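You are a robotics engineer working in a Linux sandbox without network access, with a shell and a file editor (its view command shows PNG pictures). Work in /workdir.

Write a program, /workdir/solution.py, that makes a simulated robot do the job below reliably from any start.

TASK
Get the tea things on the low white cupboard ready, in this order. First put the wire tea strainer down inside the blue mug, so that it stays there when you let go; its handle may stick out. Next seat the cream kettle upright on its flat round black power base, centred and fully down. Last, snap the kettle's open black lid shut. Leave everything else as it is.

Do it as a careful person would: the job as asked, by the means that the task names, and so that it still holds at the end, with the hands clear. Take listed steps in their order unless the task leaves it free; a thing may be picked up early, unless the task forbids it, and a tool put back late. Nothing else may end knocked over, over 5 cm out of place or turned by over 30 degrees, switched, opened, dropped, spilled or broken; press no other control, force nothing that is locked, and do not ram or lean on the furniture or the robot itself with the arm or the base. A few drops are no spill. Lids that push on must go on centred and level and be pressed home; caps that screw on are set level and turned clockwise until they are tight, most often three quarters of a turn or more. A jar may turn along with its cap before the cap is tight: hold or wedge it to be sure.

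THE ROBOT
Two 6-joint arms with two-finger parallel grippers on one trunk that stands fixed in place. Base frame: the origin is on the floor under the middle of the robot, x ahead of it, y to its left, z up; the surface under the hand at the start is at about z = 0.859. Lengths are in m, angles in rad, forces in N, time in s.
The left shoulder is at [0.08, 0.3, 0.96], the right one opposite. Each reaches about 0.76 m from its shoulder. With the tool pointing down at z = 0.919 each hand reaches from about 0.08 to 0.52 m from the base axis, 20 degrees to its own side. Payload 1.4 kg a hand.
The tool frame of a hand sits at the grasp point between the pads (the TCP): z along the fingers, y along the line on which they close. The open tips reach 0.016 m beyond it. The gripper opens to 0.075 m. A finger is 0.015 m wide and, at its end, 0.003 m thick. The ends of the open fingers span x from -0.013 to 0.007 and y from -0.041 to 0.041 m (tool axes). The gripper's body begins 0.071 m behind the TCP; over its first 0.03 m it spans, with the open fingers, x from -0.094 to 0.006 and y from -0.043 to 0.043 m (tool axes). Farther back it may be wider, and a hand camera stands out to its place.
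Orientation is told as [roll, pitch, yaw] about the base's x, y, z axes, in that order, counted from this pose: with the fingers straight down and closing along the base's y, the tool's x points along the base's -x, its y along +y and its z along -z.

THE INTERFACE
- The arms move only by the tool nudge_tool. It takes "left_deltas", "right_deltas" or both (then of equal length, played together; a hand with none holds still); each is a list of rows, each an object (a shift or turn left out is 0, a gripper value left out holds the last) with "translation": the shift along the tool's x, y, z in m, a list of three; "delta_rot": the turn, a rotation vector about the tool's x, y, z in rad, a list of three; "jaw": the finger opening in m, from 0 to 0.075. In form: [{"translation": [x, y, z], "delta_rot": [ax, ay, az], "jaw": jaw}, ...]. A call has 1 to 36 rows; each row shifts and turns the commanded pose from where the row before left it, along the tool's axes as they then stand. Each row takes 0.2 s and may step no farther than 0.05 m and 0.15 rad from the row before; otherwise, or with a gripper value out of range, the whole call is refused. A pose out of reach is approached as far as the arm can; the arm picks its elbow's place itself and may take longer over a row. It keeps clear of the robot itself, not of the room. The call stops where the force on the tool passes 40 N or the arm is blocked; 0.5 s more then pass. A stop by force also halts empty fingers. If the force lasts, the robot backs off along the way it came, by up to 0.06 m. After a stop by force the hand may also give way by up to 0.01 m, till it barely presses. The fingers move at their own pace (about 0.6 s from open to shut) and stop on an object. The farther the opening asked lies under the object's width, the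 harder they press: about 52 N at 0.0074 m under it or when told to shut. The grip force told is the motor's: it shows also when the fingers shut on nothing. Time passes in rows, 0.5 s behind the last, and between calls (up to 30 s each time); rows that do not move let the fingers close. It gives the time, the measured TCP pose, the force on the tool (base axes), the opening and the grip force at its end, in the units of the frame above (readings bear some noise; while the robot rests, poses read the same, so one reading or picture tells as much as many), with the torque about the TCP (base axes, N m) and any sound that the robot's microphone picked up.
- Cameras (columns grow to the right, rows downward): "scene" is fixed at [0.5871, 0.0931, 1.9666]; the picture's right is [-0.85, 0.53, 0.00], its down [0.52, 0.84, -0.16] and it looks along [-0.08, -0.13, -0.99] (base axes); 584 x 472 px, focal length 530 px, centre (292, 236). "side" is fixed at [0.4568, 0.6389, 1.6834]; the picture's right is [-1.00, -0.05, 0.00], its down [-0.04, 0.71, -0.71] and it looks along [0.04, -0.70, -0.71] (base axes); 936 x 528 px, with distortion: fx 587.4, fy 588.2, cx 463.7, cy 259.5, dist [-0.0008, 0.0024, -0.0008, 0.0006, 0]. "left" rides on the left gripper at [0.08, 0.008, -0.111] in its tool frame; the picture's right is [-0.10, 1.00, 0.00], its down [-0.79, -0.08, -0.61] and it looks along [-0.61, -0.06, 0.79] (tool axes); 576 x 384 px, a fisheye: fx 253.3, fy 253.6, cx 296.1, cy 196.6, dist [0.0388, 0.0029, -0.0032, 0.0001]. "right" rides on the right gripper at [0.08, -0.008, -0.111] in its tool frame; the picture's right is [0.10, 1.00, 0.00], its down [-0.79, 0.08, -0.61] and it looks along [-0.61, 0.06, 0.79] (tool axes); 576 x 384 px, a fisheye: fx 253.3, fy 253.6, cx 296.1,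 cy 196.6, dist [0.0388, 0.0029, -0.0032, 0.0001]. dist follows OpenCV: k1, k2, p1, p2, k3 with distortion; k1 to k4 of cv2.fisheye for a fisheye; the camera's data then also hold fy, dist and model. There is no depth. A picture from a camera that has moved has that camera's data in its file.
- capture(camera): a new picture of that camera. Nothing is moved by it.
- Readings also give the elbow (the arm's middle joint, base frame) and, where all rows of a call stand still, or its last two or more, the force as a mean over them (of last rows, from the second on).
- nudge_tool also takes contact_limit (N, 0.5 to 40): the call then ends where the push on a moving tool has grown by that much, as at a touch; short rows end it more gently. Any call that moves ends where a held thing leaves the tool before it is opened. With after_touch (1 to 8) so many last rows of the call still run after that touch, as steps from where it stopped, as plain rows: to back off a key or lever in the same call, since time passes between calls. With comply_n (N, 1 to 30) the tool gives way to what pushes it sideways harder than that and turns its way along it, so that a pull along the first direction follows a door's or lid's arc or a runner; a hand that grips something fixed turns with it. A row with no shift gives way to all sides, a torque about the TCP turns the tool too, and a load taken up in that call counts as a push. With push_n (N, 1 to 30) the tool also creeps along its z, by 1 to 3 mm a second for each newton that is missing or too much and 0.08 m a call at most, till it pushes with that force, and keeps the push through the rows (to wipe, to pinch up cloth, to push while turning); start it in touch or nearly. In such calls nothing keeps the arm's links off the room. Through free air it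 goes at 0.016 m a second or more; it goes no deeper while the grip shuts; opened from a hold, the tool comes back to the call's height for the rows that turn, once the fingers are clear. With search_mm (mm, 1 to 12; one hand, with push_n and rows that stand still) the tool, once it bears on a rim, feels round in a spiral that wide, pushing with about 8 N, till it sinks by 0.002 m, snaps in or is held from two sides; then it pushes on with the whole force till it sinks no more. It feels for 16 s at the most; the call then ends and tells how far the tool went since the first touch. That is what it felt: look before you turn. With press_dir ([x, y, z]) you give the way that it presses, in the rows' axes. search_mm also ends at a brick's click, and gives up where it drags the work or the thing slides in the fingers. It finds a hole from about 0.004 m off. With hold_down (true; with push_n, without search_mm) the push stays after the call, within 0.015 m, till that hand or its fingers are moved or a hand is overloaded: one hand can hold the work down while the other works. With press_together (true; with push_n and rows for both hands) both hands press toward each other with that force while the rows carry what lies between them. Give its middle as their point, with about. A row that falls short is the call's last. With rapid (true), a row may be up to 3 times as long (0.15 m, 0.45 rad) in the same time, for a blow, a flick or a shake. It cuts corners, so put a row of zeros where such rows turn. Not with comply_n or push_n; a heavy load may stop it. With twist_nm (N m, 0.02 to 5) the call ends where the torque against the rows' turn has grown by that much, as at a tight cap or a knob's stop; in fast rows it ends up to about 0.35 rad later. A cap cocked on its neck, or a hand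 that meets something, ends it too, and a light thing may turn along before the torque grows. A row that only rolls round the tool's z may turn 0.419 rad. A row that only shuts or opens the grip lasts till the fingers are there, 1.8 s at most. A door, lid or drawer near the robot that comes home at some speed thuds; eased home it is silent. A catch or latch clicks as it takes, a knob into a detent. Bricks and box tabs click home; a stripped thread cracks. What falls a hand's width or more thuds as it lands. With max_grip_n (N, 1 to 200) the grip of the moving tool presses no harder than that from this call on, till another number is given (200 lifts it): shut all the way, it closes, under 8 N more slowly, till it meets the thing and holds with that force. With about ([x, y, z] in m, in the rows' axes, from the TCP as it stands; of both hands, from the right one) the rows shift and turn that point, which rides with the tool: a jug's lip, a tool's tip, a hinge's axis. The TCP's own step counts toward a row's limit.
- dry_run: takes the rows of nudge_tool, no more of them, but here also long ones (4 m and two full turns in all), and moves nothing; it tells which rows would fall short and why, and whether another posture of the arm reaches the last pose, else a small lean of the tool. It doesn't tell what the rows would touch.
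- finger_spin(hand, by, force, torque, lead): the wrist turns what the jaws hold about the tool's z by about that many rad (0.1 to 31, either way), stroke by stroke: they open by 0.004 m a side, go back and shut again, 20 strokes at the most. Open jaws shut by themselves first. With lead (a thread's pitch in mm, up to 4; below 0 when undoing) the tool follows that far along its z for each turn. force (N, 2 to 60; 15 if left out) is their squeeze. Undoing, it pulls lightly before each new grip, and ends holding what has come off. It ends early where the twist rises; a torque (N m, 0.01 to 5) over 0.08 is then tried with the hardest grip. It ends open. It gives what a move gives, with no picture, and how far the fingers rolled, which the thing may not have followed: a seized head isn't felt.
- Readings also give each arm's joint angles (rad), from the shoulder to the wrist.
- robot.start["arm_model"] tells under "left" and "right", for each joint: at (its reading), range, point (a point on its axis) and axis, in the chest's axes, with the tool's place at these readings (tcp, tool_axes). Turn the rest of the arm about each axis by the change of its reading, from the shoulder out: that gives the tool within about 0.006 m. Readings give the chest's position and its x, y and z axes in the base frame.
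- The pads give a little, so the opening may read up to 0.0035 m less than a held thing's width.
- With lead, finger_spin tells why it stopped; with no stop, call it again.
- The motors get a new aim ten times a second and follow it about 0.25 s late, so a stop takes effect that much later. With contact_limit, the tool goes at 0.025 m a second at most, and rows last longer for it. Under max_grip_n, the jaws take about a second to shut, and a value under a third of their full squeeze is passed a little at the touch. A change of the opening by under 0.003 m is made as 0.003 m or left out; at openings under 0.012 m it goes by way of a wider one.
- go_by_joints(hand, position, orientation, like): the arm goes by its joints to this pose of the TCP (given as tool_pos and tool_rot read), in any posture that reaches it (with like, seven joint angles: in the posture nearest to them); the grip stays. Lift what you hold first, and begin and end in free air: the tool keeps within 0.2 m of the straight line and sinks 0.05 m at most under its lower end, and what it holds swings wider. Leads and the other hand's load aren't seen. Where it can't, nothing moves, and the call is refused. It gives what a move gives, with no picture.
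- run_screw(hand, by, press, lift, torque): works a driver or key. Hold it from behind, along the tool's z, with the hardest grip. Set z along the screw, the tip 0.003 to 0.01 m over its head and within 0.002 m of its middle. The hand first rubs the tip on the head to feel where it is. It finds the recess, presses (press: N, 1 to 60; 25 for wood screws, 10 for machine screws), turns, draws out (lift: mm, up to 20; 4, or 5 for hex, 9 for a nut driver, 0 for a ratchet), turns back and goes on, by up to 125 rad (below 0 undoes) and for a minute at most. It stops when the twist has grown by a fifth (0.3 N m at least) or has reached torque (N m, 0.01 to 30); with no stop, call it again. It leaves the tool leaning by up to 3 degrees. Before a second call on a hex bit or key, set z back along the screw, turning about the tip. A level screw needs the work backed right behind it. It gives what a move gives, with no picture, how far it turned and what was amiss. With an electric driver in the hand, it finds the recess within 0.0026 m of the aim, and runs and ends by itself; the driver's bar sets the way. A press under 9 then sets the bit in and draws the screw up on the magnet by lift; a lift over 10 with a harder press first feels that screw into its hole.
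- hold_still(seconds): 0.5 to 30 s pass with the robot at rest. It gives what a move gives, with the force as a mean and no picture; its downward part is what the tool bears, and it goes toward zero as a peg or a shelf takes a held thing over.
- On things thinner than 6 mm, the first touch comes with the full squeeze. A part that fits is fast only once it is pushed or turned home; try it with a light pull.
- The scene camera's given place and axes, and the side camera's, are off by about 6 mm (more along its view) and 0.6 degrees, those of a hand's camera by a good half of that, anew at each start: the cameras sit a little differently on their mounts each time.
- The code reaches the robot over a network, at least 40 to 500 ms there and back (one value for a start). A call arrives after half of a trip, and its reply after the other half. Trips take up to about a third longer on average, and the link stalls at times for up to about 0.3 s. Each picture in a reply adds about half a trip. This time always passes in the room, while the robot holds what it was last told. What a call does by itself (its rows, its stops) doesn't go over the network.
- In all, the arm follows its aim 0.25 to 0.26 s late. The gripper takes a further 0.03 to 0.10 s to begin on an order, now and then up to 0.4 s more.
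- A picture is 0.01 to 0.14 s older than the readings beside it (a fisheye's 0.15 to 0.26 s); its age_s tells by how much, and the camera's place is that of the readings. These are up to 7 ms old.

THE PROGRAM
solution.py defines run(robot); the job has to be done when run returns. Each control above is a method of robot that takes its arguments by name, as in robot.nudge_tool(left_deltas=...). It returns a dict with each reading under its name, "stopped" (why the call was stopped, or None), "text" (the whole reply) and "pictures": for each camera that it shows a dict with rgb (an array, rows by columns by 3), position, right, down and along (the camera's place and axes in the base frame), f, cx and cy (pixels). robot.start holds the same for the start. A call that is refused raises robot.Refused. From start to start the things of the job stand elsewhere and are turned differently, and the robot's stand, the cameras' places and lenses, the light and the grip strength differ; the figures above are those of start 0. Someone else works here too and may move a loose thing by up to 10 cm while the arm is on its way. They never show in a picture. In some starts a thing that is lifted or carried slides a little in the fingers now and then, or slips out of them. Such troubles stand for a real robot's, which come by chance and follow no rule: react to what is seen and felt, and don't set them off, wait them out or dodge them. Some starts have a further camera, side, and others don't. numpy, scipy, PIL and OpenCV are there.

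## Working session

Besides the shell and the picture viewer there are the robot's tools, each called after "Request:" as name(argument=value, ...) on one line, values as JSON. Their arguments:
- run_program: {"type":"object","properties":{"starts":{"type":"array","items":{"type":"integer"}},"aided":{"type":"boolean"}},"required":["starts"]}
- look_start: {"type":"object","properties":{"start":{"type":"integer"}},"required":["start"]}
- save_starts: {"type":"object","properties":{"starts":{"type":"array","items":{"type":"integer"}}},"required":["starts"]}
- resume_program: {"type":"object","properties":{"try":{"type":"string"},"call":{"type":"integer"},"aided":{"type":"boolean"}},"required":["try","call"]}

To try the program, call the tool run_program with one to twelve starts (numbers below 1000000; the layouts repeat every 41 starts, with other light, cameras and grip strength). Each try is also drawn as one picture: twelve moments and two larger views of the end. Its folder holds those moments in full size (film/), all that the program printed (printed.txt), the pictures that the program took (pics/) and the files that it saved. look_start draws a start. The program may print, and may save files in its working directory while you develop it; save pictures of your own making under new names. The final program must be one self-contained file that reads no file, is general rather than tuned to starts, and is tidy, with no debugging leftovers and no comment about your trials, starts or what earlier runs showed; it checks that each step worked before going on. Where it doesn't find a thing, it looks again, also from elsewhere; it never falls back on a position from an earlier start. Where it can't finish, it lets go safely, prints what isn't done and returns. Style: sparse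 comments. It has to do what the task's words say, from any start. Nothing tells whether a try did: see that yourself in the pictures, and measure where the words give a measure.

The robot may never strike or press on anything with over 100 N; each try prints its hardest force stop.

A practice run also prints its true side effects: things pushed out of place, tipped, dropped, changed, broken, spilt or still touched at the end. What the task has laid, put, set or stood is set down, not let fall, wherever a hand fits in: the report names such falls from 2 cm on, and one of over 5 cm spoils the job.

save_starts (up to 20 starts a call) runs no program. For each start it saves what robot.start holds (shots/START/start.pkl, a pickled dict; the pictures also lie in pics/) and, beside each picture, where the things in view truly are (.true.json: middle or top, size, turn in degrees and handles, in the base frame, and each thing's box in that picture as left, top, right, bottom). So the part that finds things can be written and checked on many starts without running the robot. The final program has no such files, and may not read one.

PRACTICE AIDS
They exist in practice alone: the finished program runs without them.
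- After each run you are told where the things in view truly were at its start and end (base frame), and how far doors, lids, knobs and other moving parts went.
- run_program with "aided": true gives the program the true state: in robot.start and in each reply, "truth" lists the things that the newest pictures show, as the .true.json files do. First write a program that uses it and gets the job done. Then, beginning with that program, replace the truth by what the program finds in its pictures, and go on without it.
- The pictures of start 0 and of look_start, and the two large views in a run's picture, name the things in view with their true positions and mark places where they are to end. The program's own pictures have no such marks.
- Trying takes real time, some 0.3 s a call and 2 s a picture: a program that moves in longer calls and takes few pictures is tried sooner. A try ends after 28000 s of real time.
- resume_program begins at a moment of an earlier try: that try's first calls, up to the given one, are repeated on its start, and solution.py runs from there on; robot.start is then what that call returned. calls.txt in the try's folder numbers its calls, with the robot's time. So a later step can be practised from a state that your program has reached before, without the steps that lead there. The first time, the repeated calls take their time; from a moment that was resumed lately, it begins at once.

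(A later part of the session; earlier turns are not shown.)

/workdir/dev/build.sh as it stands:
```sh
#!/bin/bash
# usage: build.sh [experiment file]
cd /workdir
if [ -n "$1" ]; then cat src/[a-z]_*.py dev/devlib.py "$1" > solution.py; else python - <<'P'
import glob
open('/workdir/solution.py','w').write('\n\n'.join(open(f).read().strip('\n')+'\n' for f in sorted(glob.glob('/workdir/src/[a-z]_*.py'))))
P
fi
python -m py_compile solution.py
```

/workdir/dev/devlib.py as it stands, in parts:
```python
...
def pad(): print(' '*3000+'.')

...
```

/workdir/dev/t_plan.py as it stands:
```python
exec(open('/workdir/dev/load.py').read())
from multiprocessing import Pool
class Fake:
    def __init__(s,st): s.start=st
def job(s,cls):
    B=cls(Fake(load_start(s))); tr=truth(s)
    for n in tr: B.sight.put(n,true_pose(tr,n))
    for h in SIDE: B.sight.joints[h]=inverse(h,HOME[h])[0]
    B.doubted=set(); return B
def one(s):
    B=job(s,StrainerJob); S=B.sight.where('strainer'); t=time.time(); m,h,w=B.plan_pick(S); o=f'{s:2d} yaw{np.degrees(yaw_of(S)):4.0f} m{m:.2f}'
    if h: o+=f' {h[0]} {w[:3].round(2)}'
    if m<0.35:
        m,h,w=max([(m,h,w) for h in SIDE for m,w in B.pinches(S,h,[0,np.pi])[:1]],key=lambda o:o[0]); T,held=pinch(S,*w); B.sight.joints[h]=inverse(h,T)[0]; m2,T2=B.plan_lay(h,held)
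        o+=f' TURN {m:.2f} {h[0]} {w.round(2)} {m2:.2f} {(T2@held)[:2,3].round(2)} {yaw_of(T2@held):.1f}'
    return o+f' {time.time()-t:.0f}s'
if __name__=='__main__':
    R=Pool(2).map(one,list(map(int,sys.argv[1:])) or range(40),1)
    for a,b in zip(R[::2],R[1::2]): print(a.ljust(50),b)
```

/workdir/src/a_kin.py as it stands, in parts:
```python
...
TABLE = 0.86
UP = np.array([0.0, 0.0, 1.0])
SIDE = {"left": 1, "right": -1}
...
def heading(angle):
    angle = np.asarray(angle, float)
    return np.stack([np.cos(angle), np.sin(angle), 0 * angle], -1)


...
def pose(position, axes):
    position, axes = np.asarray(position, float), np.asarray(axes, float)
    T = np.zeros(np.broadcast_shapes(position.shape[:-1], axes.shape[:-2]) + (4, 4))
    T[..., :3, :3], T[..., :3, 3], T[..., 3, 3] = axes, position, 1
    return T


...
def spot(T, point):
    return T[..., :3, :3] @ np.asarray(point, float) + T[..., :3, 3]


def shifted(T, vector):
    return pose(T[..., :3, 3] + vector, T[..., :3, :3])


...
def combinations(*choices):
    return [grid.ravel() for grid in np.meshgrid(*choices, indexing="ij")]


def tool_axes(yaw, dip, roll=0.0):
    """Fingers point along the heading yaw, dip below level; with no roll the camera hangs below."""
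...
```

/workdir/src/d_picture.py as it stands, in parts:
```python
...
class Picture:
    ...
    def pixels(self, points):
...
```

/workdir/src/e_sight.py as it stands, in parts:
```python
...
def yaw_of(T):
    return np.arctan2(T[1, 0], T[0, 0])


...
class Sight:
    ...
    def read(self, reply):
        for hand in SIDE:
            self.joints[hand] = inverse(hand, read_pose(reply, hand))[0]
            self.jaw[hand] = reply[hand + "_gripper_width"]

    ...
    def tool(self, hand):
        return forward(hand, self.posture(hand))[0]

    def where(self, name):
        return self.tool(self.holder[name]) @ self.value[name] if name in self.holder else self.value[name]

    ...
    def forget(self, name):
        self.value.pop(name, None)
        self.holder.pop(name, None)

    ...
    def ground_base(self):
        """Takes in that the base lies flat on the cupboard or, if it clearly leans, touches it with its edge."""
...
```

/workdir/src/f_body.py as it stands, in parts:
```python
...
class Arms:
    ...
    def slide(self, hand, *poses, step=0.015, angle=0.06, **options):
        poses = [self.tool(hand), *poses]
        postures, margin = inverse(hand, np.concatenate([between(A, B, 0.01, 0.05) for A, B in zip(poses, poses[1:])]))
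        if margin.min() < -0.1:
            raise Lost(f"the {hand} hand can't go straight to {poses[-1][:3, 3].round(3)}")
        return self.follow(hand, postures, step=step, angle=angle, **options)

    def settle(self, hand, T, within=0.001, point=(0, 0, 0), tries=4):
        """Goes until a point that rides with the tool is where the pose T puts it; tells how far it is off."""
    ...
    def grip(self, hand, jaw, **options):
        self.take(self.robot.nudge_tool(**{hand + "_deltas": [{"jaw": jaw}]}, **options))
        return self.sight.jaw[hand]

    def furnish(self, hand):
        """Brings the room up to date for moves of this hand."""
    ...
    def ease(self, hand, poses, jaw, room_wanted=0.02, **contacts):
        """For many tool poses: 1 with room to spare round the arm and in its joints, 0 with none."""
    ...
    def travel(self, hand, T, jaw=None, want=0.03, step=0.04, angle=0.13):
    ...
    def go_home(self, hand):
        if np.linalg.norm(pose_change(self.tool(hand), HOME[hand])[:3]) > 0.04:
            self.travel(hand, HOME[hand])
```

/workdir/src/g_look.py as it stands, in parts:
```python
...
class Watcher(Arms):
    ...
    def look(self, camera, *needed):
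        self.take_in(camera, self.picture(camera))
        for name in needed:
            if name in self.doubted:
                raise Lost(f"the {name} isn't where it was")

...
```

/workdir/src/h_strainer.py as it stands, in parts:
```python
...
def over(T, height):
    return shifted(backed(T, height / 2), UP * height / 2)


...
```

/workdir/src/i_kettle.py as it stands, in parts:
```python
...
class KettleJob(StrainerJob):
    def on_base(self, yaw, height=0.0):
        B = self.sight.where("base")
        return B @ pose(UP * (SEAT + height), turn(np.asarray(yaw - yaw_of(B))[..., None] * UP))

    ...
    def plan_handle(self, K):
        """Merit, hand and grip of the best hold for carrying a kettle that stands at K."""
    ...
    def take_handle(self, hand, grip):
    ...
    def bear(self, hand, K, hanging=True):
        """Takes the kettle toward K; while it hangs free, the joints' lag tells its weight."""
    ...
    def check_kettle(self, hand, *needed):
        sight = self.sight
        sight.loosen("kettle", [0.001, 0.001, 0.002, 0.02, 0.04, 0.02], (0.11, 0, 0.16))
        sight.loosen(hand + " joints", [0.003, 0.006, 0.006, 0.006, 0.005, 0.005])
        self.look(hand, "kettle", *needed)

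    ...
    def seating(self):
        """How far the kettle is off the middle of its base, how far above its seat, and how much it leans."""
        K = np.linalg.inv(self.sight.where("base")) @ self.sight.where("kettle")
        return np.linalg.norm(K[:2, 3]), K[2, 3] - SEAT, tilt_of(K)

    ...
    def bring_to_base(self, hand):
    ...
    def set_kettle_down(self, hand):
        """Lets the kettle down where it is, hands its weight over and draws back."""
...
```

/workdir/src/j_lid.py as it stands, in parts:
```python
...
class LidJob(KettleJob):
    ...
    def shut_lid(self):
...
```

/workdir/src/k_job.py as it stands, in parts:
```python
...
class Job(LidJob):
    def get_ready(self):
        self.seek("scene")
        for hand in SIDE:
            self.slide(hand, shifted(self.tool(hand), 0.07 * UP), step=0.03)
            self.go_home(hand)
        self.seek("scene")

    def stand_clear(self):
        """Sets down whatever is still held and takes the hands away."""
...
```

```bash
cd /workdir && export OMP_NUM_THREADS=1 && cat > /tmp/a.py <<'E'
exec(open('/workdir/dev/t_plan.py').read().split('def one')[0])
for s in (5,23,32,38):
    B=job(s,Job); B.sight.forget('strainer'); c=B.sight.where('base')[:3,3]
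    print(s)
    for name,pts in (('pinch',[(x,0.015,0.03) for x in (-0.05,-0.02,0.01,0.04)]),('drop',[(*(0.105*heading(np.radians(a)))[:2],z) for z in (0.012,0.03) for a in (230,250,270,290)])):
      for p in pts:
        yaw,dip,roll=combinations(np.arange(-1.5,0.9,0.1),np.arange(0.2,1.3,0.05),np.arange(-1.6,1.61,0.2))
        ax=tool_axes(yaw,dip,roll); T=pose(c+p-ax@[0,0,0.008],ax); o=''
        for lim in (0.3,0.9,1.7):
          best=(-9,)
          for h in SIDE:
            B.furnish(h); m=B.ease(h,T,0.012,0.012,touch=('base','table')); m[np.abs(roll)>lim]=-9; m-=0.01*np.abs(roll)-0.01*dip; i=m.argmax(); best=max(best,(m[i],h[0],yaw[i],dip[i],roll[i]))
          o+='  | %5.2f %s y%4.1f d%.2f r%4.1f'%best
        print('  ',name,np.round(p,3),o)
E
python /tmp/a.py
```

```text
5
   pinch [-0.05   0.015  0.03 ]   |  1.01 l y-0.2 d0.90 r-0.0  |  1.01 l y-0.2 d0.90 r-0.0  |  1.01 l y-0.2 d0.90 r-0.0
   pinch [-0.02   0.015  0.03 ]   |  1.01 l y-0.4 d0.75 r-0.0  |  1.01 l y-0.4 d0.75 r-0.0  |  1.01 l y-0.4 d0.75 r-0.0
   pinch [0.01  0.015 0.03 ]   |  1.01 l y-0.2 d0.65 r-0.0  |  1.01 l y-0.2 d0.65 r-0.0  |  1.01 l y-0.2 d0.65 r-0.0
   pinch [0.04  0.015 0.03 ]   |  0.29 l y-0.2 d0.60 r 0.2  |  1.00 l y-0.3 d0.55 r 0.6  |  1.00 l y-0.3 d0.55 r 0.6
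   drop [-0.067 -0.08   0.012]   |  0.76 l y-1.0 d0.75 r-0.2  |  0.97 l y-1.0 d0.65 r-0.8  |  0.97 l y-1.0 d0.65 r-0.8
   drop [-0.036 -0.099  0.012]   |  0.43 l y-0.9 d0.70 r-0.0  |  0.80 l y-0.8 d0.65 r-0.6  |  0.80 l y-0.8 d0.65 r-0.6
   drop [-0.    -0.105  0.012]   | -0.01 l y 0.2 d0.60 r-0.0  | -0.01 l y 0.2 d0.60 r-0.0  | -0.01 l y 0.2 d0.60 r-0.0
   drop [ 0.036 -0.099  0.012]   | -0.01 l y 0.1 d0.50 r-0.2  | -0.00 l y-0.3 d0.55 r-0.4  |  0.07 l y-0.8 d0.60 r 1.2
   drop [-0.067 -0.08   0.03 ]   |  1.00 l y-1.0 d0.65 r-0.2  |  1.00 l y-1.0 d0.65 r-0.2  |  1.00 l y-1.0 d0.65 r-0.2
   drop [-0.036 -0.099  0.03 ]   |  0.83 l y-0.9 d0.60 r-0.2  |  0.95 l y-0.9 d0.50 r-0.8  |  0.95 l y-0.9 d0.50 r-0.8
   drop [-0.    -0.105  0.03 ]   |  0.57 l y-0.6 d0.60 r-0.0  |  0.57 l y-0.6 d0.60 r-0.0  |  0.57 l y-0.6 d0.60 r-0.0
   drop [ 0.036 -0.099  0.03 ]   | -0.03 l y 0.4 d0.25 r-0.0  | -0.03 l y 0.4 d0.25 r-0.0  |  0.52 l y-0.9 d0.50 r 1.2
23
   pinch [-0.05   0.015  0.03 ]   |  1.01 l y-0.3 d1.00 r-0.0  |  1.01 l y-0.3 d1.00 r-0.0  |  1.01 l y-0.3 d1.00 r-0.0
   pinch [-0.02   0.015  0.03 ]   |  1.01 l y-0.6 d0.85 r-0.0  |  1.01 l y-0.6 d0.85 r-0.0  |  1.01 l y-0.6 d0.85 r-0.0
   pinch [0.01  0.015 0.03 ]   |  1.01 l y-0.5 d0.75 r-0.0  |  1.01 l y-0.5 d0.75 r-0.0  |  1.01 l y-0.5 d0.75 r-0.0
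   pinch [0.04  0.015 0.03 ]   |  1.01 l y-0.3 d0.65 r-0.0  |  1.01 l y-0.3 d0.65 r-0.0  |  1.01 l y-0.3 d0.65 r-0.0
   drop [-0.067 -0.08   0.012]   | -0.01 l y 0.0 d1.00 r-0.0  | -0.00 l y 0.6 d0.80 r-0.4  | -0.00 l y 0.6 d0.80 r-0.4
   drop [-0.036 -0.099  0.012]   | -0.01 l y-1.0 d0.80 r-0.0  |  0.00 l y-0.1 d0.85 r 0.6  |  0.00 l y-0.1 d0.85 r 0.6
   drop [-0.    -0.105  0.012]   |  0.01 l y-0.8 d0.70 r-0.0  |  0.01 l y-0.8 d0.70 r-0.0  |  0.01 l y-0.8 d0.70 r-0.0
   drop [ 0.036 -0.099  0.012]   | -0.04 l y 0.4 d0.30 r-0.2  | -0.00 r y 0.1 d0.35 r-0.4  | -0.00 r y 0.1 d0.35 r-0.4
   drop [-0.067 -0.08   0.03 ]   | -0.00 r y-0.3 d0.55 r 0.2  | -0.00 r y 0.6 d0.85 r 0.6  | -0.00 r y 0.6 d0.85 r 0.6
   drop [-0.036 -0.099  0.03 ]   | -0.03 l y-1.4 d0.45 r-0.0  | -0.01 r y-0.4 d0.20 r-0.4  |  0.15 l y-1.2 d0.45 r-1.4
   drop [-0.    -0.105  0.03 ]   | -0.05 r y-0.2 d0.35 r-0.2  |  0.16 l y-1.1 d0.40 r-0.8  |  0.16 l y-1.1 d0.40 r-0.8
   drop [ 0.036 -0.099  0.03 ]   | -0.05 l y-0.1 d0.55 r 0.2  | -0.01 l y 0.4 d0.40 r-0.6  | -0.01 r y 0.6 d0.55 r-1.0
32
   pinch [-0.05   0.015  0.03 ]   |  0.83 l y-0.4 d0.60 r-0.2  |  1.00 l y-0.6 d0.60 r 0.4  |  1.00 l y-0.6 d0.60 r 0.4
   pinch [-0.02   0.015  0.03 ]   |  0.19 l y 0.0 d0.55 r-0.2  |  1.00 l y-0.7 d0.50 r 0.8  |  1.00 l y-0.7 d0.50 r 0.8
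   pinch [0.01  0.015 0.03 ]   | -0.06 l y 0.1 d0.35 r-0.0  |  0.42 l y-0.4 d0.45 r 0.8  |  0.69 l y-0.5 d0.55 r 1.6
   pinch [0.04  0.015 0.03 ]   | -0.13 l y-0.1 d0.20 r-0.0  | -0.02 l y-0.3 d0.20 r-0.6  | -0.01 l y 0.2 d0.30 r-1.2
   drop [-0.067 -0.08   0.012]   | -0.06 l y-1.2 d0.30 r-0.0  | -0.01 l y-0.1 d0.60 r 0.4  | -0.01 l y-0.1 d0.60 r 0.4
   drop [-0.036 -0.099  0.012]   |  0.00 l y-0.7 d0.45 r 0.2  |  0.00 l y-0.7 d0.45 r 0.2  |  0.00 l y-0.7 d0.45 r 0.2
   drop [-0.    -0.105  0.012]   | -0.03 r y 0.5 d0.20 r-0.2  | -0.01 r y 0.4 d0.20 r-0.4  | -0.01 r y 0.4 d0.20 r-0.4
   drop [ 0.036 -0.099  0.012]   | -0.79 r y-1.5 d1.25 r-0.0  | -0.79 r y-1.5 d1.25 r-0.0  | -0.79 r y-1.5 d1.25 r-0.0
   drop [-0.067 -0.08   0.03 ]   |  0.09 l y-0.8 d0.55 r-0.2  |  0.09 l y-0.8 d0.55 r-0.2  |  0.31 l y-0.9 d0.45 r-1.4
   drop [-0.036 -0.099  0.03 ]   | -0.00 r y 0.2 d0.40 r 0.2  | -0.00 r y 0.2 d0.40 r 0.2  | -0.00 r y 0.2 d0.40 r 0.2
   drop [-0.    -0.105  0.03 ]   | -0.15 r y 0.5 d0.20 r-0.2  | -0.03 r y 0.4 d0.20 r 0.4  | -0.03 r y 0.4 d0.25 r-1.2
   drop [ 0.036 -0.099  0.03 ]   | -0.79 r y-1.5 d1.25 r-0.0  | -0.79 r y-1.5 d1.25 r-0.0  | -0.79 r y-1.5 d1.25 r-0.0
38
   pinch [-0.05   0.015  0.03 ]   |  1.01 l y-0.3 d0.85 r-0.0  |  1.01 l y-0.3 d0.85 r-0.0  |  1.01 l y-0.3 d0.85 r-0.0
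   pinch [-0.02   0.015  0.03 ]   |  1.01 l y-0.2 d0.75 r-0.0  |  1.01 l y-0.2 d0.75 r-0.0  |  1.01 l y-0.2 d0.75 r-0.0
   pinch [0.01  0.015 0.03 ]   |  0.91 l y-0.1 d0.65 r 0.2  |  1.00 l y 0.1 d0.65 r-0.4  |  1.00 l y 0.1 d0.65 r-0.4
   pinch [0.04  0.015 0.03 ]   |  0.19 l y-0.1 d0.55 r 0.2  |  1.00 l y-0.2 d0.55 r 0.8  |  1.00 l y-0.2 d0.55 r 0.8
   drop [-0.067 -0.08   0.012]   |  1.01 l y-0.5 d0.90 r-0.0  |  1.01 l y-0.5 d0.90 r-0.0  |  1.01 l y-0.5 d0.90 r-0.0
   drop [-0.036 -0.099  0.012]   |  1.01 l y-0.5 d0.75 r-0.0  |  1.01 l y-0.5 d0.75 r-0.0  |  1.01 l y-0.5 d0.75 r-0.0
   drop [-0.    -0.105  0.012]   |  0.34 l y-0.3 d0.70 r 0.2  |  0.50 l y-0.3 d0.70 r 0.4  |  0.88 l y-0.8 d0.75 r 1.4
   drop [ 0.036 -0.099  0.012]   | -0.02 l y-0.4 d0.55 r 0.2  | -0.01 l y 0.7 d0.25 r-0.8  |  0.65 l y 0.2 d0.60 r-1.2
   drop [-0.067 -0.08   0.03 ]   |  1.01 l y-0.3 d0.90 r-0.0  |  1.01 l y-0.3 d0.90 r-0.0  |  1.01 l y-0.3 d0.90 r-0.0
   drop [-0.036 -0.099  0.03 ]   |  1.01 l y-0.4 d0.75 r-0.0  |  1.01 l y-0.4 d0.75 r-0.0  |  1.01 l y-0.4 d0.75 r-0.0
   drop [-0.    -0.105  0.03 ]   |  0.83 l y-0.4 d0.60 r-0.2  |  1.00 l y-0.4 d0.60 r 0.4  |  1.00 l y-0.4 d0.60 r 0.4
   drop [ 0.036 -0.099  0.03 ]   | -0.06 l y 0.5 d0.30 r-0.2  |  0.56 l y-0.4 d0.45 r-0.8  |  0.99 l y-0.6 d0.55 r 1.2
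```

```bash
cd /workdir && cat > dev/exp14.py <<'E'
SHOT=[0]
def shot(B,tag,cams=('scene','side','left')):
    for cam in cams:
        try: r=B.robot.capture(camera=cam)
        except Exception as e: continue
        d=r['pictures'][cam]; p=Picture(d); c=B.sight.where('base')[:3,3]+0.02*UP; im=(255*(d['rgb']/255.)**0.5).astype('u1')
        if cam=='left': im=im[::-1,::-1][:,96:480].copy(); im=cv2.resize(im,(300,300),interpolation=cv2.INTER_AREA)
        else:
            uv=p.pixels(spot(np.linalg.inv(p.pose),c)); k=300/(0.36*d['f']/np.linalg.norm(p.pose[:3,3]-c))
            im=cv2.warpAffine(im,np.float32([[k,0,150-uv[0]*k],[0,k,150-uv[1]*k]]),(300,300),flags=cv2.INTER_CUBIC)
        cv2.putText(im,tag,(5,20),0,0.6,(255,255,0),2); cv2.imwrite(f'c{SHOT[0]:02d}.png',im[...,::-1]); SHOT[0]+=1
        if cam=='scene':
            for t in r.get('truth',[]):
                if t['name'] in('kettle base cord','kettle base') and 'top' not in t: print('   ',tag,t['name'],t['centre'],t.get('yaw'),t.get('corners') if 'cord' in t['name'] else '')
def run(robot):
    B=Job(robot); h='left'
    try:
        B.get_ready(); c=B.sight.where('base')[:3,3]*[1,1,0]+TABLE*UP
        def at(p,yaw,dip): 
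            ax=tool_axes(yaw,dip); return pose(c+p-ax@[0,0,0.012],ax)
        G=at([-0.008,-0.003,0.024],-0.4,0.72)
        B.travel(h,over(G,0.06),0.06); B.look(h); B.sight.ground_base(); c=B.sight.where('base')[:3,3]; G=at([-0.008,-0.003,0.024],-0.4,0.72); shot(B,'before')
        B.settle(h,G,0.002); print('jaw',B.grip(h,0.0)); shot(B,'pinched')
        D=at([-0.03,-0.105,0.012],-0.5,0.72)
        B.slide(h,shifted(G,0.015*UP),shifted(D,0.025*UP)); shot(B,'over'); B.settle(h,D,0.002); shot(B,'down'); print(B.sight.jaw[h])
        B.grip(h,0.02); B.slide(h,over(B.tool(h),0.07)); shot(B,'free'); B.go_home(h); B.robot.hold_still(seconds=10); shot(B,'later')
    except Trouble as e: print('TROUBLE',e)
    pad()
E
cat > dev/cs.py <<'E'
import sys,glob,cv2,numpy as np
fs=[f for r in sys.argv[2:] for f in sorted(glob.glob(f'/workdir/runs/{r}/c[0-9][0-9].png'))]; nc=int(sys.argv[1])
ims=[cv2.imread(f) for f in fs]; H=W=300; M=np.zeros((-(-len(ims)//nc)*H,nc*W,3),'u1')
for k,i in enumerate(ims): M[k//nc*H:k//nc*H+H,k%nc*W:k%nc*W+W]=i
cv2.imwrite('/tmp/m1.png',M)
E
dev/build.sh dev/exp14.py
```

```text
(no output)
```

Request:
run_program(starts=[38], aided=true)

```text
start 38: the program ran to its end; ended at 53 s after 41 calls; force stops 0; side effects: kettle base was pushed out of place; picture: runs/036_start38/film.png
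truly, at the start (base frame, m): tea strainer middle [0.44, -0.13, 0.884], turned -90.0 degrees; mug top [0.69, -0.094, 0.867], turned -173.0 degrees; kettle middle [0.519, 0.07, 0.958], turned -180.0 degrees; kettle base top [0.727, 0.262, 0.877], turned 80.0 degrees; kettle lid middle [0.497, 0.069, 1.116], turned to 81.9 degrees (shut 0.0, open 82.0); kettle switch middle [0.495, 0.167, 0.882], turned to -0.0 degrees (shut 0.0, open 14.0); blender speed dial middle [0.477, -0.29, 0.945], turned to 0.0 degrees (shut 0.0, open 120.0); right cupboard door middle [0.367, -0.244, 0.67], turned to 0.0 degrees (shut 0.0, open 108.0); left cupboard door middle [0.367, 0.204, 0.67], turned to 0.0 degrees (shut 0.0, open 108.0); blender middle [0.57, -0.29, 0.935], turned -90.0 degrees; blender jug middle [0.57, -0.315, 1.113], turned -90.0 degrees; kettle base middle [0.727, 0.262, 0.871], turned 80.0 degrees; kettle base cord middle [0.754, 0.21, 0.914]; blender lid middle [0.57, -0.29, 1.222], turned -90.0 degrees; mug middle [0.672, -0.096, 0.907], turned -173.0 degrees
truly, at the end (base frame, m): tea strainer middle [0.44, -0.13, 0.884], turned -90.0 degrees; mug top [0.69, -0.094, 0.867], turned -173.0 degrees; kettle middle [0.519, 0.07, 0.958], turned -180.0 degrees; kettle base top [0.691, 0.188, 0.877], turned 111.0 degrees; kettle lid middle [0.497, 0.069, 1.116], turned to 81.9 degrees (shut 0.0, open 82.0); blender speed dial middle [0.477, -0.29, 0.945], turned to 0.0 degrees (shut 0.0, open 120.0); blender jug middle [0.57, -0.315, 1.113], turned -90.0 degrees; blender lid middle [0.57, -0.29, 1.222], turned -90.0 degrees; blender middle [0.57, -0.29, 0.935], turned -90.0 degrees; kettle switch middle [0.495, 0.167, 0.882], turned to -0.0 degrees (shut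 0.0, open 14.0)
truly, parts that move: kettle lid turns from 0 (shut) to 82 (open) degrees: 81.9 at the start, 81.9 to 81.9 on the way, 81.9 at the end; kettle switch turns from 0 (shut) to 14 (open) degrees: -0 at the start, -0 to -0 on the way, -0 at the end; blender speed dial turns from 0 (shut) to 120 (open) degrees: 0 at the start, 0 to 0 on the way, 0 at the end; right cupboard door turns from 0 (shut) to 108 (open) degrees: 0 at the start, 0 to 0 on the way, 0 at the end; left cupboard door turns from 0 (shut) to 108 (open) degrees: 0 at the start, 0 to 0 on the way, 0 at the end
                                                                                                                                                                                                                                                                                                                                                                                                                                                                                                                                                                                                                                                                                                                                                                                                                                                                                                                                                                                                                                                                                                                                                                                                                                                                                                                                                                                                                                                                                                                                                                                                                                                                                                                                                                                                                                                                           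                                                                                                                                                                                                                                                                                                                                                                                                                                                                                                                                                                                                                                                                                                                       .
```

```bash
cd /workdir && grep -v '^ *\.$' runs/036_start38/printed.txt | cut -c1-220; python dev/cs.py 6 036_start38
```

```text
5 t19 l run 
   level -1.4 [-0.6  0.5] -0.1 [-0.1  0. ]
    before kettle base [0.727, 0.262, 0.871] 80.0 
    before kettle base cord [0.754, 0.21, 0.914] None [[0.817, 0.126, 0.95], [0.647, 0.282, 0.868], [0.642, 0.277, 0.868], [0.817, 0.11, 0.99]]
jaw 0.0032
    pinched kettle base [0.727, 0.261, 0.871] 81.0 
    pinched kettle base cord [0.755, 0.21, 0.915] None [[0.817, 0.131, 0.945], [0.647, 0.28, 0.868], [0.641, 0.276, 0.868], [0.817, 0.11, 0.99]]
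    over kettle base [0.707, 0.205, 0.872] 108.0 
    over kettle base cord [0.746, 0.158, 0.909] None [[0.822, 0.138, 0.91], [0.628, 0.185, 0.868], [0.625, 0.179, 0.868], [0.817, 0.11, 0.99]]
    down kettle base [0.709, 0.193, 0.871] 111.0 
    down kettle base cord [0.75, 0.15, 0.909] None [[0.824, 0.141, 0.904], [0.631, 0.169, 0.868], [0.628, 0.163, 0.868], [0.817, 0.11, 0.99]]
0.0032
    free kettle base [0.691, 0.188, 0.871] 111.0 
    free kettle base cord [0.733, 0.16, 0.916] None [[0.81, 0.151, 0.917], [0.612, 0.163, 0.868], [0.61, 0.157, 0.868], [0.817, 0.11, 0.99]]
```

View /tmp/m1.png

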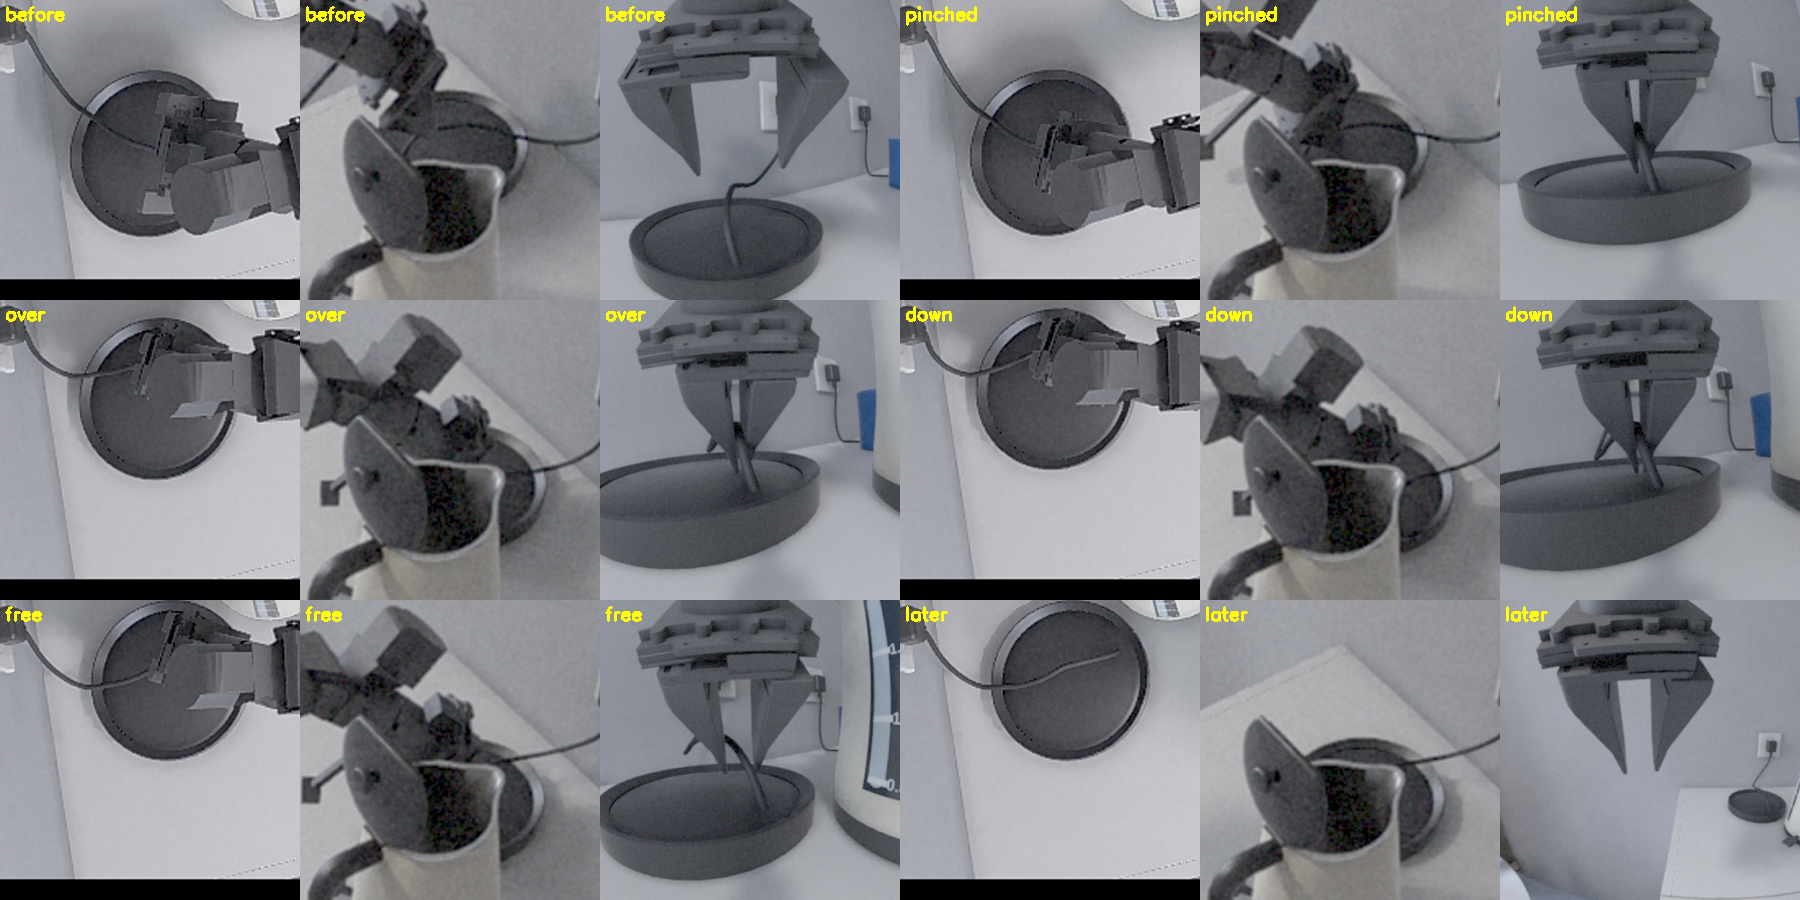

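```bash
cd /workdir && python - <<'E'
s=open('dev/exp14.py').read().split('def run(robot)')[0]
open('dev/shots.py','w').write(s)
E
cat dev/shots.py - > dev/exp15.py <<'E'
CARRY_HEIGHT=0.075
def tr(B,tag):
    th={t['name']:t for t in B.robot.capture(camera='scene').get('truth',[]) if 'top' not in t}
    o=''
    if 'kettle' in th: k=th['kettle']; a=np.array(k['centre'])-0.0315*heading(np.radians(k['yaw'])); o+=f" K{a.round(4)} tilt {k.get('tilt')} foot {k.get('foot_top_z')}"
    if 'kettle base' in th: k=th['kettle base']; o+=f" B{k['centre']} {k['yaw']} {k.get('tilt')}"
    print('   TRUE',tag,o)
def lower(self,hand):
    yaw=yaw_of(self.sight.where('kettle')); tr(self,'over')
    for h in (0.045,0.035,0.025,0.018,0.012,0.012):
        self.bear(hand,self.on_base(yaw,h)); self.check_kettle(hand); self.look('scene')
    tr(self,'hover')
    w=self.weight
    for self.weight,h in ((0.85*w,0.006),(0.7*w,0.003),(0.5*w,0.0)):
        self.bear(hand,self.on_base(yaw,h),hanging=False); self.check_kettle(hand); self.look('scene')
    tr(self,'down')
KettleJob.lower_on_base=lower
def run(robot):
    B=Job(robot)
    try:
        B.get_ready(); tr(B,'start'); m,h,g=B.plan_handle(B.sight.where('kettle')); B.take_handle(h,g)
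        try: B.bring_to_base(h)
        except Lost as e: print('LOST',e)
        B.kettle_is_seated=lambda w: B.seating()[0]<0.02
        B.set_kettle_down(h); tr(B,'free'); shot(B,'free'); B.shut_lid(); shot(B,'lid'); B.stand_clear(); tr(B,'end')
    except Trouble as e: print('TROUBLE',e)
    pad()
E
dev/build.sh dev/exp15.py
```

```text
(no output)
```

Request:
run_program(starts=[5,23,32,38,24,30], aided=true)

```text
start 5: the program ran to its end; ended at 169 s after 136 calls; force stops 0; side effects: none; picture: runs/037_start5/film.png
truly, at the start (base frame, m): tea strainer middle [0.506, -0.146, 0.884], turned 0.0 degrees; mug top [0.684, -0.056, 0.867], turned -83.0 degrees; kettle middle [0.519, 0.07, 0.958], turned -180.0 degrees; kettle base top [0.717, 0.209, 0.877], turned 82.0 degrees; kettle lid middle [0.497, 0.069, 1.116], turned to 81.9 degrees (shut 0.0, open 82.0); kettle switch middle [0.495, 0.167, 0.882], turned to -0.0 degrees (shut 0.0, open 14.0); blender speed dial middle [0.477, -0.29, 0.945], turned to 0.0 degrees (shut 0.0, open 120.0); right cupboard door middle [0.367, -0.244, 0.67], turned to 0.0 degrees (shut 0.0, open 108.0); left cupboard door middle [0.367, 0.204, 0.67], turned to 0.0 degrees (shut 0.0, open 108.0); blender middle [0.57, -0.29, 0.935], turned -90.0 degrees; blender drive middle [0.57, -0.29, 1.006], turned to 0.0 degrees (shut 0.0, open 180.0); kettle base middle [0.717, 0.209, 0.871], turned 82.0 degrees; blender jug middle [0.57, -0.315, 1.113], turned -90.0 degrees; kettle base cord middle [0.749, 0.198, 0.909]; blender lid middle [0.57, -0.29, 1.222], turned -90.0 degrees; mug middle [0.686, -0.074, 0.907], turned -83.0 degrees
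truly, at the end (base frame, m): tea strainer middle [0.506, -0.146, 0.884], turned 0.0 degrees; mug top [0.684, -0.056, 0.867], turned -83.0 degrees; kettle middle [0.683, 0.208, 0.978], turned 171.0 degrees; kettle base top [0.717, 0.209, 0.877], turned 82.0 degrees; kettle lid middle [0.705, 0.196, 1.08], turned to -0.0 degrees (shut 0.0, open 82.0); blender speed dial middle [0.477, -0.29, 0.945], turned to 0.0 degrees (shut 0.0, open 120.0); blender jug middle [0.57, -0.315, 1.113], turned -90.0 degrees; blender lid middle [0.57, -0.29, 1.222], turned -90.0 degrees; blender drive middle [0.57, -0.29, 1.006], turned to 0.0 degrees (shut 0.0, open 180.0); blender middle [0.57, -0.29, 0.935], turned -90.0 degrees; kettle switch middle [0.677, 0.312, 0.909], turned to -0.0 degrees (shut 0.0, open 14.0)
truly, parts that move: kettle lid turns from 0 (shut) to 82 (open) degrees: 81.9 at the start, -0 to 81.9 on the way, -0 at the end; kettle switch turns from 0 (shut) to 14 (open) degrees: -0 at the start, -0 to -0 on the way, -0 at the end; blender speed dial turns from 0 (shut) to 120 (open) degrees: 0 at the start, 0 to 0 on the way, 0 at the end; right cupboard door turns from 0 (shut) to 108 (open) degrees: 0 at the start, 0 to 0 on the way, 0 at the end; left cupboard door turns from 0 (shut) to 108 (open) degrees: 0 at the start, 0 to 0 on the way, 0 at the end; blender drive turns from 0 (shut) to 180 (open) degrees: 0 at the start, 0 to 0 on the way, 0 at the end
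                                                                                                                                                                                                                                                                                                                                                                                                                                                                                                                                                                                                                                                                                                                                                                                                                                                                                                                                                                                                                                                                                                                                                                                                                                                                                                                                                                                                                                                                                                                                                                                                                                                                                                                                                                                                                                                                                                                                                                                                                                                                                                                                                                                                                                                                                                                                                                                                                                                                                                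                                                                                                  .

start 23: the program ran to its end; ended at 197 s after 136 calls; force stops 0; side effects: none; picture: runs/037_start23/film.png
truly, at the start (base frame, m): tea strainer middle [0.421, -0.218, 0.884], turned -90.0 degrees; mug top [0.556, -0.17, 0.867], turned 173.0 degrees; kettle middle [0.518, 0.019, 0.958], turned -180.0 degrees; kettle base top [0.675, 0.131, 0.877], turned 84.0 degrees; kettle lid middle [0.496, 0.019, 1.116], turned to 82.0 degrees (shut 0.0, open 82.0); blender speed dial middle [0.477, -0.34, 0.945], turned to 0.0 degrees (shut 0.0, open 120.0); kettle switch middle [0.493, 0.116, 0.882], turned to 0.0 degrees (shut 0.0, open 14.0); right cupboard door middle [0.367, -0.294, 0.67], turned to 0.0 degrees (shut 0.0, open 108.0); left cupboard door middle [0.367, 0.154, 0.67], turned to 0.0 degrees (shut 0.0, open 108.0); blender middle [0.57, -0.34, 0.935], turned -90.0 degrees; mug middle [0.538, -0.168, 0.907], turned 173.0 degrees; blender drive middle [0.57, -0.34, 1.006], turned to 0.0 degrees (shut 0.0, open 180.0); kettle base middle [0.675, 0.131, 0.871], turned 84.0 degrees; blender jug middle [0.57, -0.365, 1.113], turned -90.0 degrees; kettle base cord middle [0.72, 0.134, 0.91]; blender lid middle [0.57, -0.34, 1.222], turned -90.0 degrees
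truly, at the end (base frame, m): tea strainer middle [0.421, -0.218, 0.884], turned -90.0 degrees; mug top [0.556, -0.17, 0.867], turned 173.0 degrees; kettle middle [0.642, 0.13, 0.978], turned 162.0 degrees; kettle base top [0.674, 0.13, 0.877], turned 83.0 degrees; kettle lid middle [0.665, 0.114, 1.079], turned to -0.0 degrees (shut 0.0, open 82.0); blender speed dial middle [0.477, -0.34, 0.945], turned to 0.0 degrees (shut 0.0, open 120.0); blender jug middle [0.57, -0.365, 1.113], turned -90.0 degrees; blender lid middle [0.57, -0.34, 1.222], turned -90.0 degrees; blender drive middle [0.57, -0.34, 1.006], turned to 0.0 degrees (shut 0.0, open 180.0); blender middle [0.57, -0.34, 0.935], turned -90.0 degrees; mug middle [0.538, -0.168, 0.907], turned 173.0 degrees; kettle switch middle [0.651, 0.233, 0.909], turned to 0.0 degrees (shut 0.0, open 14.0)
truly, parts that move: kettle lid turns from 0 (shut) to 82 (open) degrees: 82 at the start, -0 to 82 on the way, -0 at the end; blender speed dial turns from 0 (shut) to 120 (open) degrees: 0 at the start, 0 to 0 on the way, 0 at the end; kettle switch turns from 0 (shut) to 14 (open) degrees: 0 at the start, 0 to 0 on the way, 0 at the end; right cupboard door turns from 0 (shut) to 108 (open) degrees: 0 at the start, 0 to 0 on the way, 0 at the end; left cupboard door turns from 0 (shut) to 108 (open) degrees: 0 at the start, 0 to 0 on the way, 0 at the end; blender drive turns from 0 (shut) to 180 (open) degrees: 0 at the start, 0 to 0 on the way, 0 at the end
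                                                                                                                                                                                                                                                                                                                                                                                                                                                                                                                                                                                                                                                                                                                                                                                                                                                                                                                                                                                                                                                                                                                                                                                                                                                                                                                                                                                                                                                                                                                                                                                                                                                                                                                                                                                                                                                                                                                                                                                                                                                                                                                                                                                                                                                                                                                                                                                                                                                                                                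                                                                                                  .

start 32: the program ran to its end; ended at 196 s after 146 calls; force stops 0; side effects: none; picture: runs/037_start32/film.png
truly, at the start (base frame, m): tea strainer middle [0.471, -0.217, 0.884], turned 90.0 degrees; mug top [0.619, -0.198, 0.867], turned 2.0 degrees; kettle middle [0.569, -0.03, 0.958], turned -180.0 degrees; kettle base top [0.767, 0.109, 0.877], turned 91.0 degrees; kettle lid middle [0.547, -0.031, 1.116], turned to 81.9 degrees (shut 0.0, open 82.0); blender speed dial middle [0.527, -0.39, 0.945], turned to 0.0 degrees (shut 0.0, open 120.0); right cupboard door middle [0.417, -0.344, 0.67], turned to 0.0 degrees (shut 0.0, open 108.0); blender middle [0.62, -0.39, 0.935], turned -90.0 degrees; mug middle [0.637, -0.197, 0.907], turned 2.0 degrees; kettle switch middle [0.545, 0.067, 0.882], turned to -0.0 degrees (shut 0.0, open 14.0); left cupboard door middle [0.417, 0.104, 0.67], turned to 0.0 degrees (shut 0.0, open 108.0); blender jug middle [0.62, -0.415, 1.113], turned -90.0 degrees; blender lid middle [0.62, -0.39, 1.222], turned -90.0 degrees; blender cord middle [0.812, -0.29, 0.889]; kettle base middle [0.767, 0.109, 0.872], turned 91.0 degrees; kettle base cord middle [0.783, 0.08, 0.906]
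truly, at the end (base frame, m): tea strainer middle [0.471, -0.217, 0.884], turned 90.0 degrees; mug top [0.619, -0.198, 0.867], turned 2.0 degrees; kettle middle [0.743, 0.12, 0.98], turned 164.0 degrees; kettle lid middle [0.772, 0.121, 1.08], turned to -0.0 degrees (shut 0.0, open 82.0); blender speed dial middle [0.527, -0.39, 0.945], turned to 0.0 degrees (shut 0.0, open 120.0); blender jug middle [0.62, -0.415, 1.113], turned -90.0 degrees; blender lid middle [0.62, -0.39, 1.222], turned -90.0 degrees; blender middle [0.62, -0.39, 0.935], turned -90.0 degrees
truly, parts that move: kettle lid turns from 0 (shut) to 82 (open) degrees: 81.9 at the start, -0 to 81.9 on the way, -0 at the end; blender speed dial turns from 0 (shut) to 120 (open) degrees: 0 at the start, 0 to 0 on the way, 0 at the end; right cupboard door turns from 0 (shut) to 108 (open) degrees: 0 at the start, 0 to 0 on the way, 0 at the end; kettle switch turns from 0 (shut) to 14 (open) degrees: -0 at the start, -0 to -0 on the way, 0 at the end; left cupboard door turns from 0 (shut) to 108 (open) degrees: 0 at the start, 0 to 0 on the way, 0 at the end
                                                                                                                                                                                                                                                                                                                                                                                                                                                                                                                                                                                                                                                                                                                                                                                                                                                                                                                                                                                                                                                                                                                                                                                                                                                                                                  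                                                                                                                                                                                                                                                                                                                                                                                                                                                                                                                                                                                                                                                                                                                                                                                                                                                                                                                                                                                                                                                                                                                                                                                                                                                                                                .

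start 38: the program ran to its end; ended at 144 s after 141 calls; force stops 0; side effects: none; picture: runs/037_start38/film.png
truly, at the start (base frame, m): tea strainer middle [0.44, -0.13, 0.884], turned -90.0 degrees; mug top [0.69, -0.094, 0.867], turned -173.0 degrees; kettle middle [0.519, 0.07, 0.958], turned -180.0 degrees; kettle base top [0.727, 0.262, 0.877], turned 80.0 degrees; kettle lid middle [0.497, 0.069, 1.116], turned to 81.9 degrees (shut 0.0, open 82.0); kettle switch middle [0.495, 0.167, 0.882], turned to -0.0 degrees (shut 0.0, open 14.0); blender speed dial middle [0.477, -0.29, 0.945], turned to 0.0 degrees (shut 0.0, open 120.0); right cupboard door middle [0.367, -0.244, 0.67], turned to 0.0 degrees (shut 0.0, open 108.0); left cupboard door middle [0.367, 0.204, 0.67], turned to 0.0 degrees (shut 0.0, open 108.0); blender middle [0.57, -0.29, 0.935], turned -90.0 degrees; blender jug middle [0.57, -0.315, 1.113], turned -90.0 degrees; kettle base middle [0.727, 0.262, 0.871], turned 80.0 degrees; kettle base cord middle [0.754, 0.21, 0.914]; blender lid middle [0.57, -0.29, 1.222], turned -90.0 degrees; mug middle [0.672, -0.096, 0.907], turned -173.0 degrees
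truly, at the end (base frame, m): tea strainer middle [0.44, -0.13, 0.884], turned -90.0 degrees; mug top [0.69, -0.094, 0.867], turned -173.0 degrees; kettle middle [0.704, 0.274, 0.98], turned 177.0 degrees; kettle base top [0.727, 0.262, 0.877], turned 80.0 degrees; kettle lid middle [0.734, 0.279, 1.08], turned to -0.0 degrees (shut 0.0, open 82.0); blender speed dial middle [0.477, -0.29, 0.945], turned to 0.0 degrees (shut 0.0, open 120.0); blender jug middle [0.57, -0.315, 1.113], turned -90.0 degrees; blender lid middle [0.57, -0.29, 1.222], turned -90.0 degrees; blender middle [0.57, -0.29, 0.935], turned -90.0 degrees
truly, parts that move: kettle lid turns from 0 (shut) to 82 (open) degrees: 81.9 at the start, -0 to 81.9 on the way, -0 at the end; kettle switch turns from 0 (shut) to 14 (open) degrees: -0 at the start, -0 to -0 on the way, 0 at the end; blender speed dial turns from 0 (shut) to 120 (open) degrees: 0 at the start, 0 to 0 on the way, 0 at the end; right cupboard door turns from 0 (shut) to 108 (open) degrees: 0 at the start, 0 to 0 on the way, 0 at the end; left cupboard door turns from 0 (shut) to 108 (open) degrees: 0 at the start, 0 to 0 on the way, 0 at the end
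                                                                                                                                                                                                                                                                                                                                                                                                                                                                                                                                                                                                                                                                                                                                                                                                                                                                                                                                                                                                                                                                                                                                                                                                                                                                                                                                                                                                                                                                                                                                                                                                                                                                                                                                                                                                                                                                                                                                                                                                                                                                                                                                                                                                                                                                                                                                                                                                                                                                                                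                                                                                                  .

start 24: the program ran to its end; ended at 199 s after 134 calls; force stops 0; side effects: none; picture: runs/037_start24/film.png
truly, at the start (base frame, m): tea strainer middle [0.431, -0.247, 0.884], turned -85.0 degrees; mug top [0.587, -0.232, 0.867], turned 86.0 degrees; kettle middle [0.471, -0.067, 0.958], turned 162.0 degrees; kettle base top [0.653, -0.004, 0.881], turned 127.0 degrees; kettle lid middle [0.45, -0.061, 1.116], turned to 81.8 degrees (shut 0.0, open 82.0); blender speed dial middle [0.477, -0.39, 0.945], turned to 0.0 degrees (shut 0.0, open 120.0); right cupboard door middle [0.367, -0.344, 0.67], turned to 0.0 degrees (shut 0.0, open 108.0); kettle switch middle [0.479, 0.032, 0.882], turned to 0.0 degrees (shut 0.0, open 14.0); blender middle [0.57, -0.39, 0.935], turned -90.0 degrees; left cupboard door middle [0.367, 0.104, 0.67], turned to 0.0 degrees (shut 0.0, open 108.0); mug middle [0.588, -0.214, 0.907], turned 86.0 degrees; blender drive middle [0.57, -0.39, 1.006], turned to 0.0 degrees (shut 0.0, open 180.0); blender jug middle [0.57, -0.415, 1.113], turned -90.0 degrees; kettle base middle [0.653, -0.005, 0.876], turned 127.0 degrees; blender lid middle [0.57, -0.39, 1.222], turned -90.0 degrees
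truly, at the end (base frame, m): tea strainer middle [0.431, -0.247, 0.884], turned -85.0 degrees; mug top [0.587, -0.232, 0.867], turned 86.0 degrees; kettle middle [0.668, 0.035, 0.978], turned 154.0 degrees; kettle lid middle [0.692, 0.031, 1.08], turned to -0.0 degrees (shut 0.0, open 82.0); blender speed dial middle [0.477, -0.39, 0.945], turned to 0.0 degrees (shut 0.0, open 120.0); blender jug middle [0.57, -0.415, 1.113], turned -90.0 degrees; blender lid middle [0.57, -0.39, 1.222], turned -90.0 degrees; blender drive middle [0.57, -0.39, 1.006], turned to 0.0 degrees (shut 0.0, open 180.0); blender middle [0.57, -0.39, 0.935], turned -90.0 degrees; mug middle [0.588, -0.214, 0.907], turned 86.0 degrees
truly, parts that move: kettle lid turns from 0 (shut) to 82 (open) degrees: 81.8 at the start, -0 to 82 on the way, -0 at the end; blender speed dial turns from 0 (shut) to 120 (open) degrees: 0 at the start, 0 to 0 on the way, 0 at the end; right cupboard door turns from 0 (shut) to 108 (open) degrees: 0 at the start, 0 to 0 on the way, 0 at the end; kettle switch turns from 0 (shut) to 14 (open) degrees: 0 at the start, 0 to 0 on the way, 0 at the end; left cupboard door turns from 0 (shut) to 108 (open) degrees: 0 at the start, 0 to 0 on the way, 0 at the end; blender drive turns from 0 (shut) to 180 (open) degrees: 0 at the start, 0 to 0 on the way, 0 at the end
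                                                                                                                                                                                                                                                                                                                                                                                                                                                                                                                                                                                                                                                                                                                                                                                                                                                                                                                                                                                                                                                                                                                                                                                                                                                                                                                                                                                                                                                                                                                                                                                                                                                                                                                                                                                                                                                                                                                                                                                                                                                                                                                                                                                                                                                                                                                                                                                                                                                                                                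                                                                                                  .

start 30: the program ran to its end; ended at 125 s after 87 calls; force stops 0; side effects: kettle base was pushed out of place; picture: runs/037_start30/film.png
truly, at the start (base frame, m): tea strainer middle [0.458, -0.153, 0.884], turned 94.0 degrees; mug top [0.637, -0.141, 0.867], turned 70.0 degrees; kettle middle [0.524, 0.046, 0.958], turned -171.0 degrees; kettle base top [0.707, 0.12, 0.881], turned 119.0 degrees; kettle lid middle [0.503, 0.042, 1.116], turned to 81.8 degrees (shut 0.0, open 82.0); blender speed dial middle [0.527, -0.29, 0.945], turned to 0.0 degrees (shut 0.0, open 120.0); kettle switch middle [0.485, 0.137, 0.882], turned to 0.0 degrees (shut 0.0, open 14.0); right cupboard door middle [0.417, -0.244, 0.67], turned to 0.0 degrees (shut 0.0, open 108.0); blender middle [0.62, -0.29, 0.935], turned -90.0 degrees; left cupboard door middle [0.417, 0.204, 0.67], turned to 0.0 degrees (shut 0.0, open 108.0); mug middle [0.643, -0.124, 0.907], turned 70.0 degrees; blender jug middle [0.62, -0.315, 1.113], turned -90.0 degrees; kettle base middle [0.707, 0.12, 0.876], turned 119.0 degrees; blender lid middle [0.62, -0.29, 1.222], turned -90.0 degrees; blender cord middle [0.812, -0.19, 0.889]; kettle base cord middle [0.779, 0.091, 0.892]
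truly, at the end (base frame, m): tea strainer middle [0.458, -0.153, 0.884], turned 94.0 degrees; mug top [0.637, -0.141, 0.867], turned 70.0 degrees; kettle middle [0.535, 0.044, 0.958], turned -172.0 degrees; kettle base top [0.755, 0.117, 0.893], turned 154.0 degrees; kettle lid middle [0.563, 0.047, 1.059], turned to -0.0 degrees (shut 0.0, open 82.0); blender speed dial middle [0.527, -0.29, 0.945], turned to 0.0 degrees (shut 0.0, open 120.0); blender jug middle [0.62, -0.315, 1.113], turned -90.0 degrees; blender lid middle [0.62, -0.29, 1.222], turned -90.0 degrees; blender middle [0.62, -0.29, 0.935], turned -90.0 degrees; kettle switch middle [0.498, 0.137, 0.882], turned to 0.0 degrees (shut 0.0, open 14.0)
truly, parts that move: kettle lid turns from 0 (shut) to 82 (open) degrees: 81.8 at the start, -0 to 82 on the way, -0 at the end; blender speed dial turns from 0 (shut) to 120 (open) degrees: 0 at the start, 0 to 0 on the way, 0 at the end; kettle switch turns from 0 (shut) to 14 (open) degrees: 0 at the start, 0 to 0 on the way, 0 at the end; right cupboard door turns from 0 (shut) to 108 (open) degrees: 0 at the start, 0 to 0 on the way, 0 at the end; left cupboard door turns from 0 (shut) to 108 (open) degrees: 0 at the start, 0 to 0 on the way, 0 at the end
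                                                                                                                                                                                                                                                                                                                                                                                                                                                                                                                                                                                                                                                                                                                                                                                                                                                                                                                                                                                                                                                                                                                                                                                                                                                                                                                                                                                                                                                                                                                                                                                                                                                                                                                                                                                                                                                                                                                                                                                                                                                                                                                                                                                                                                                                                                                                                                                                                                                                                                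                                                                                                  .
```

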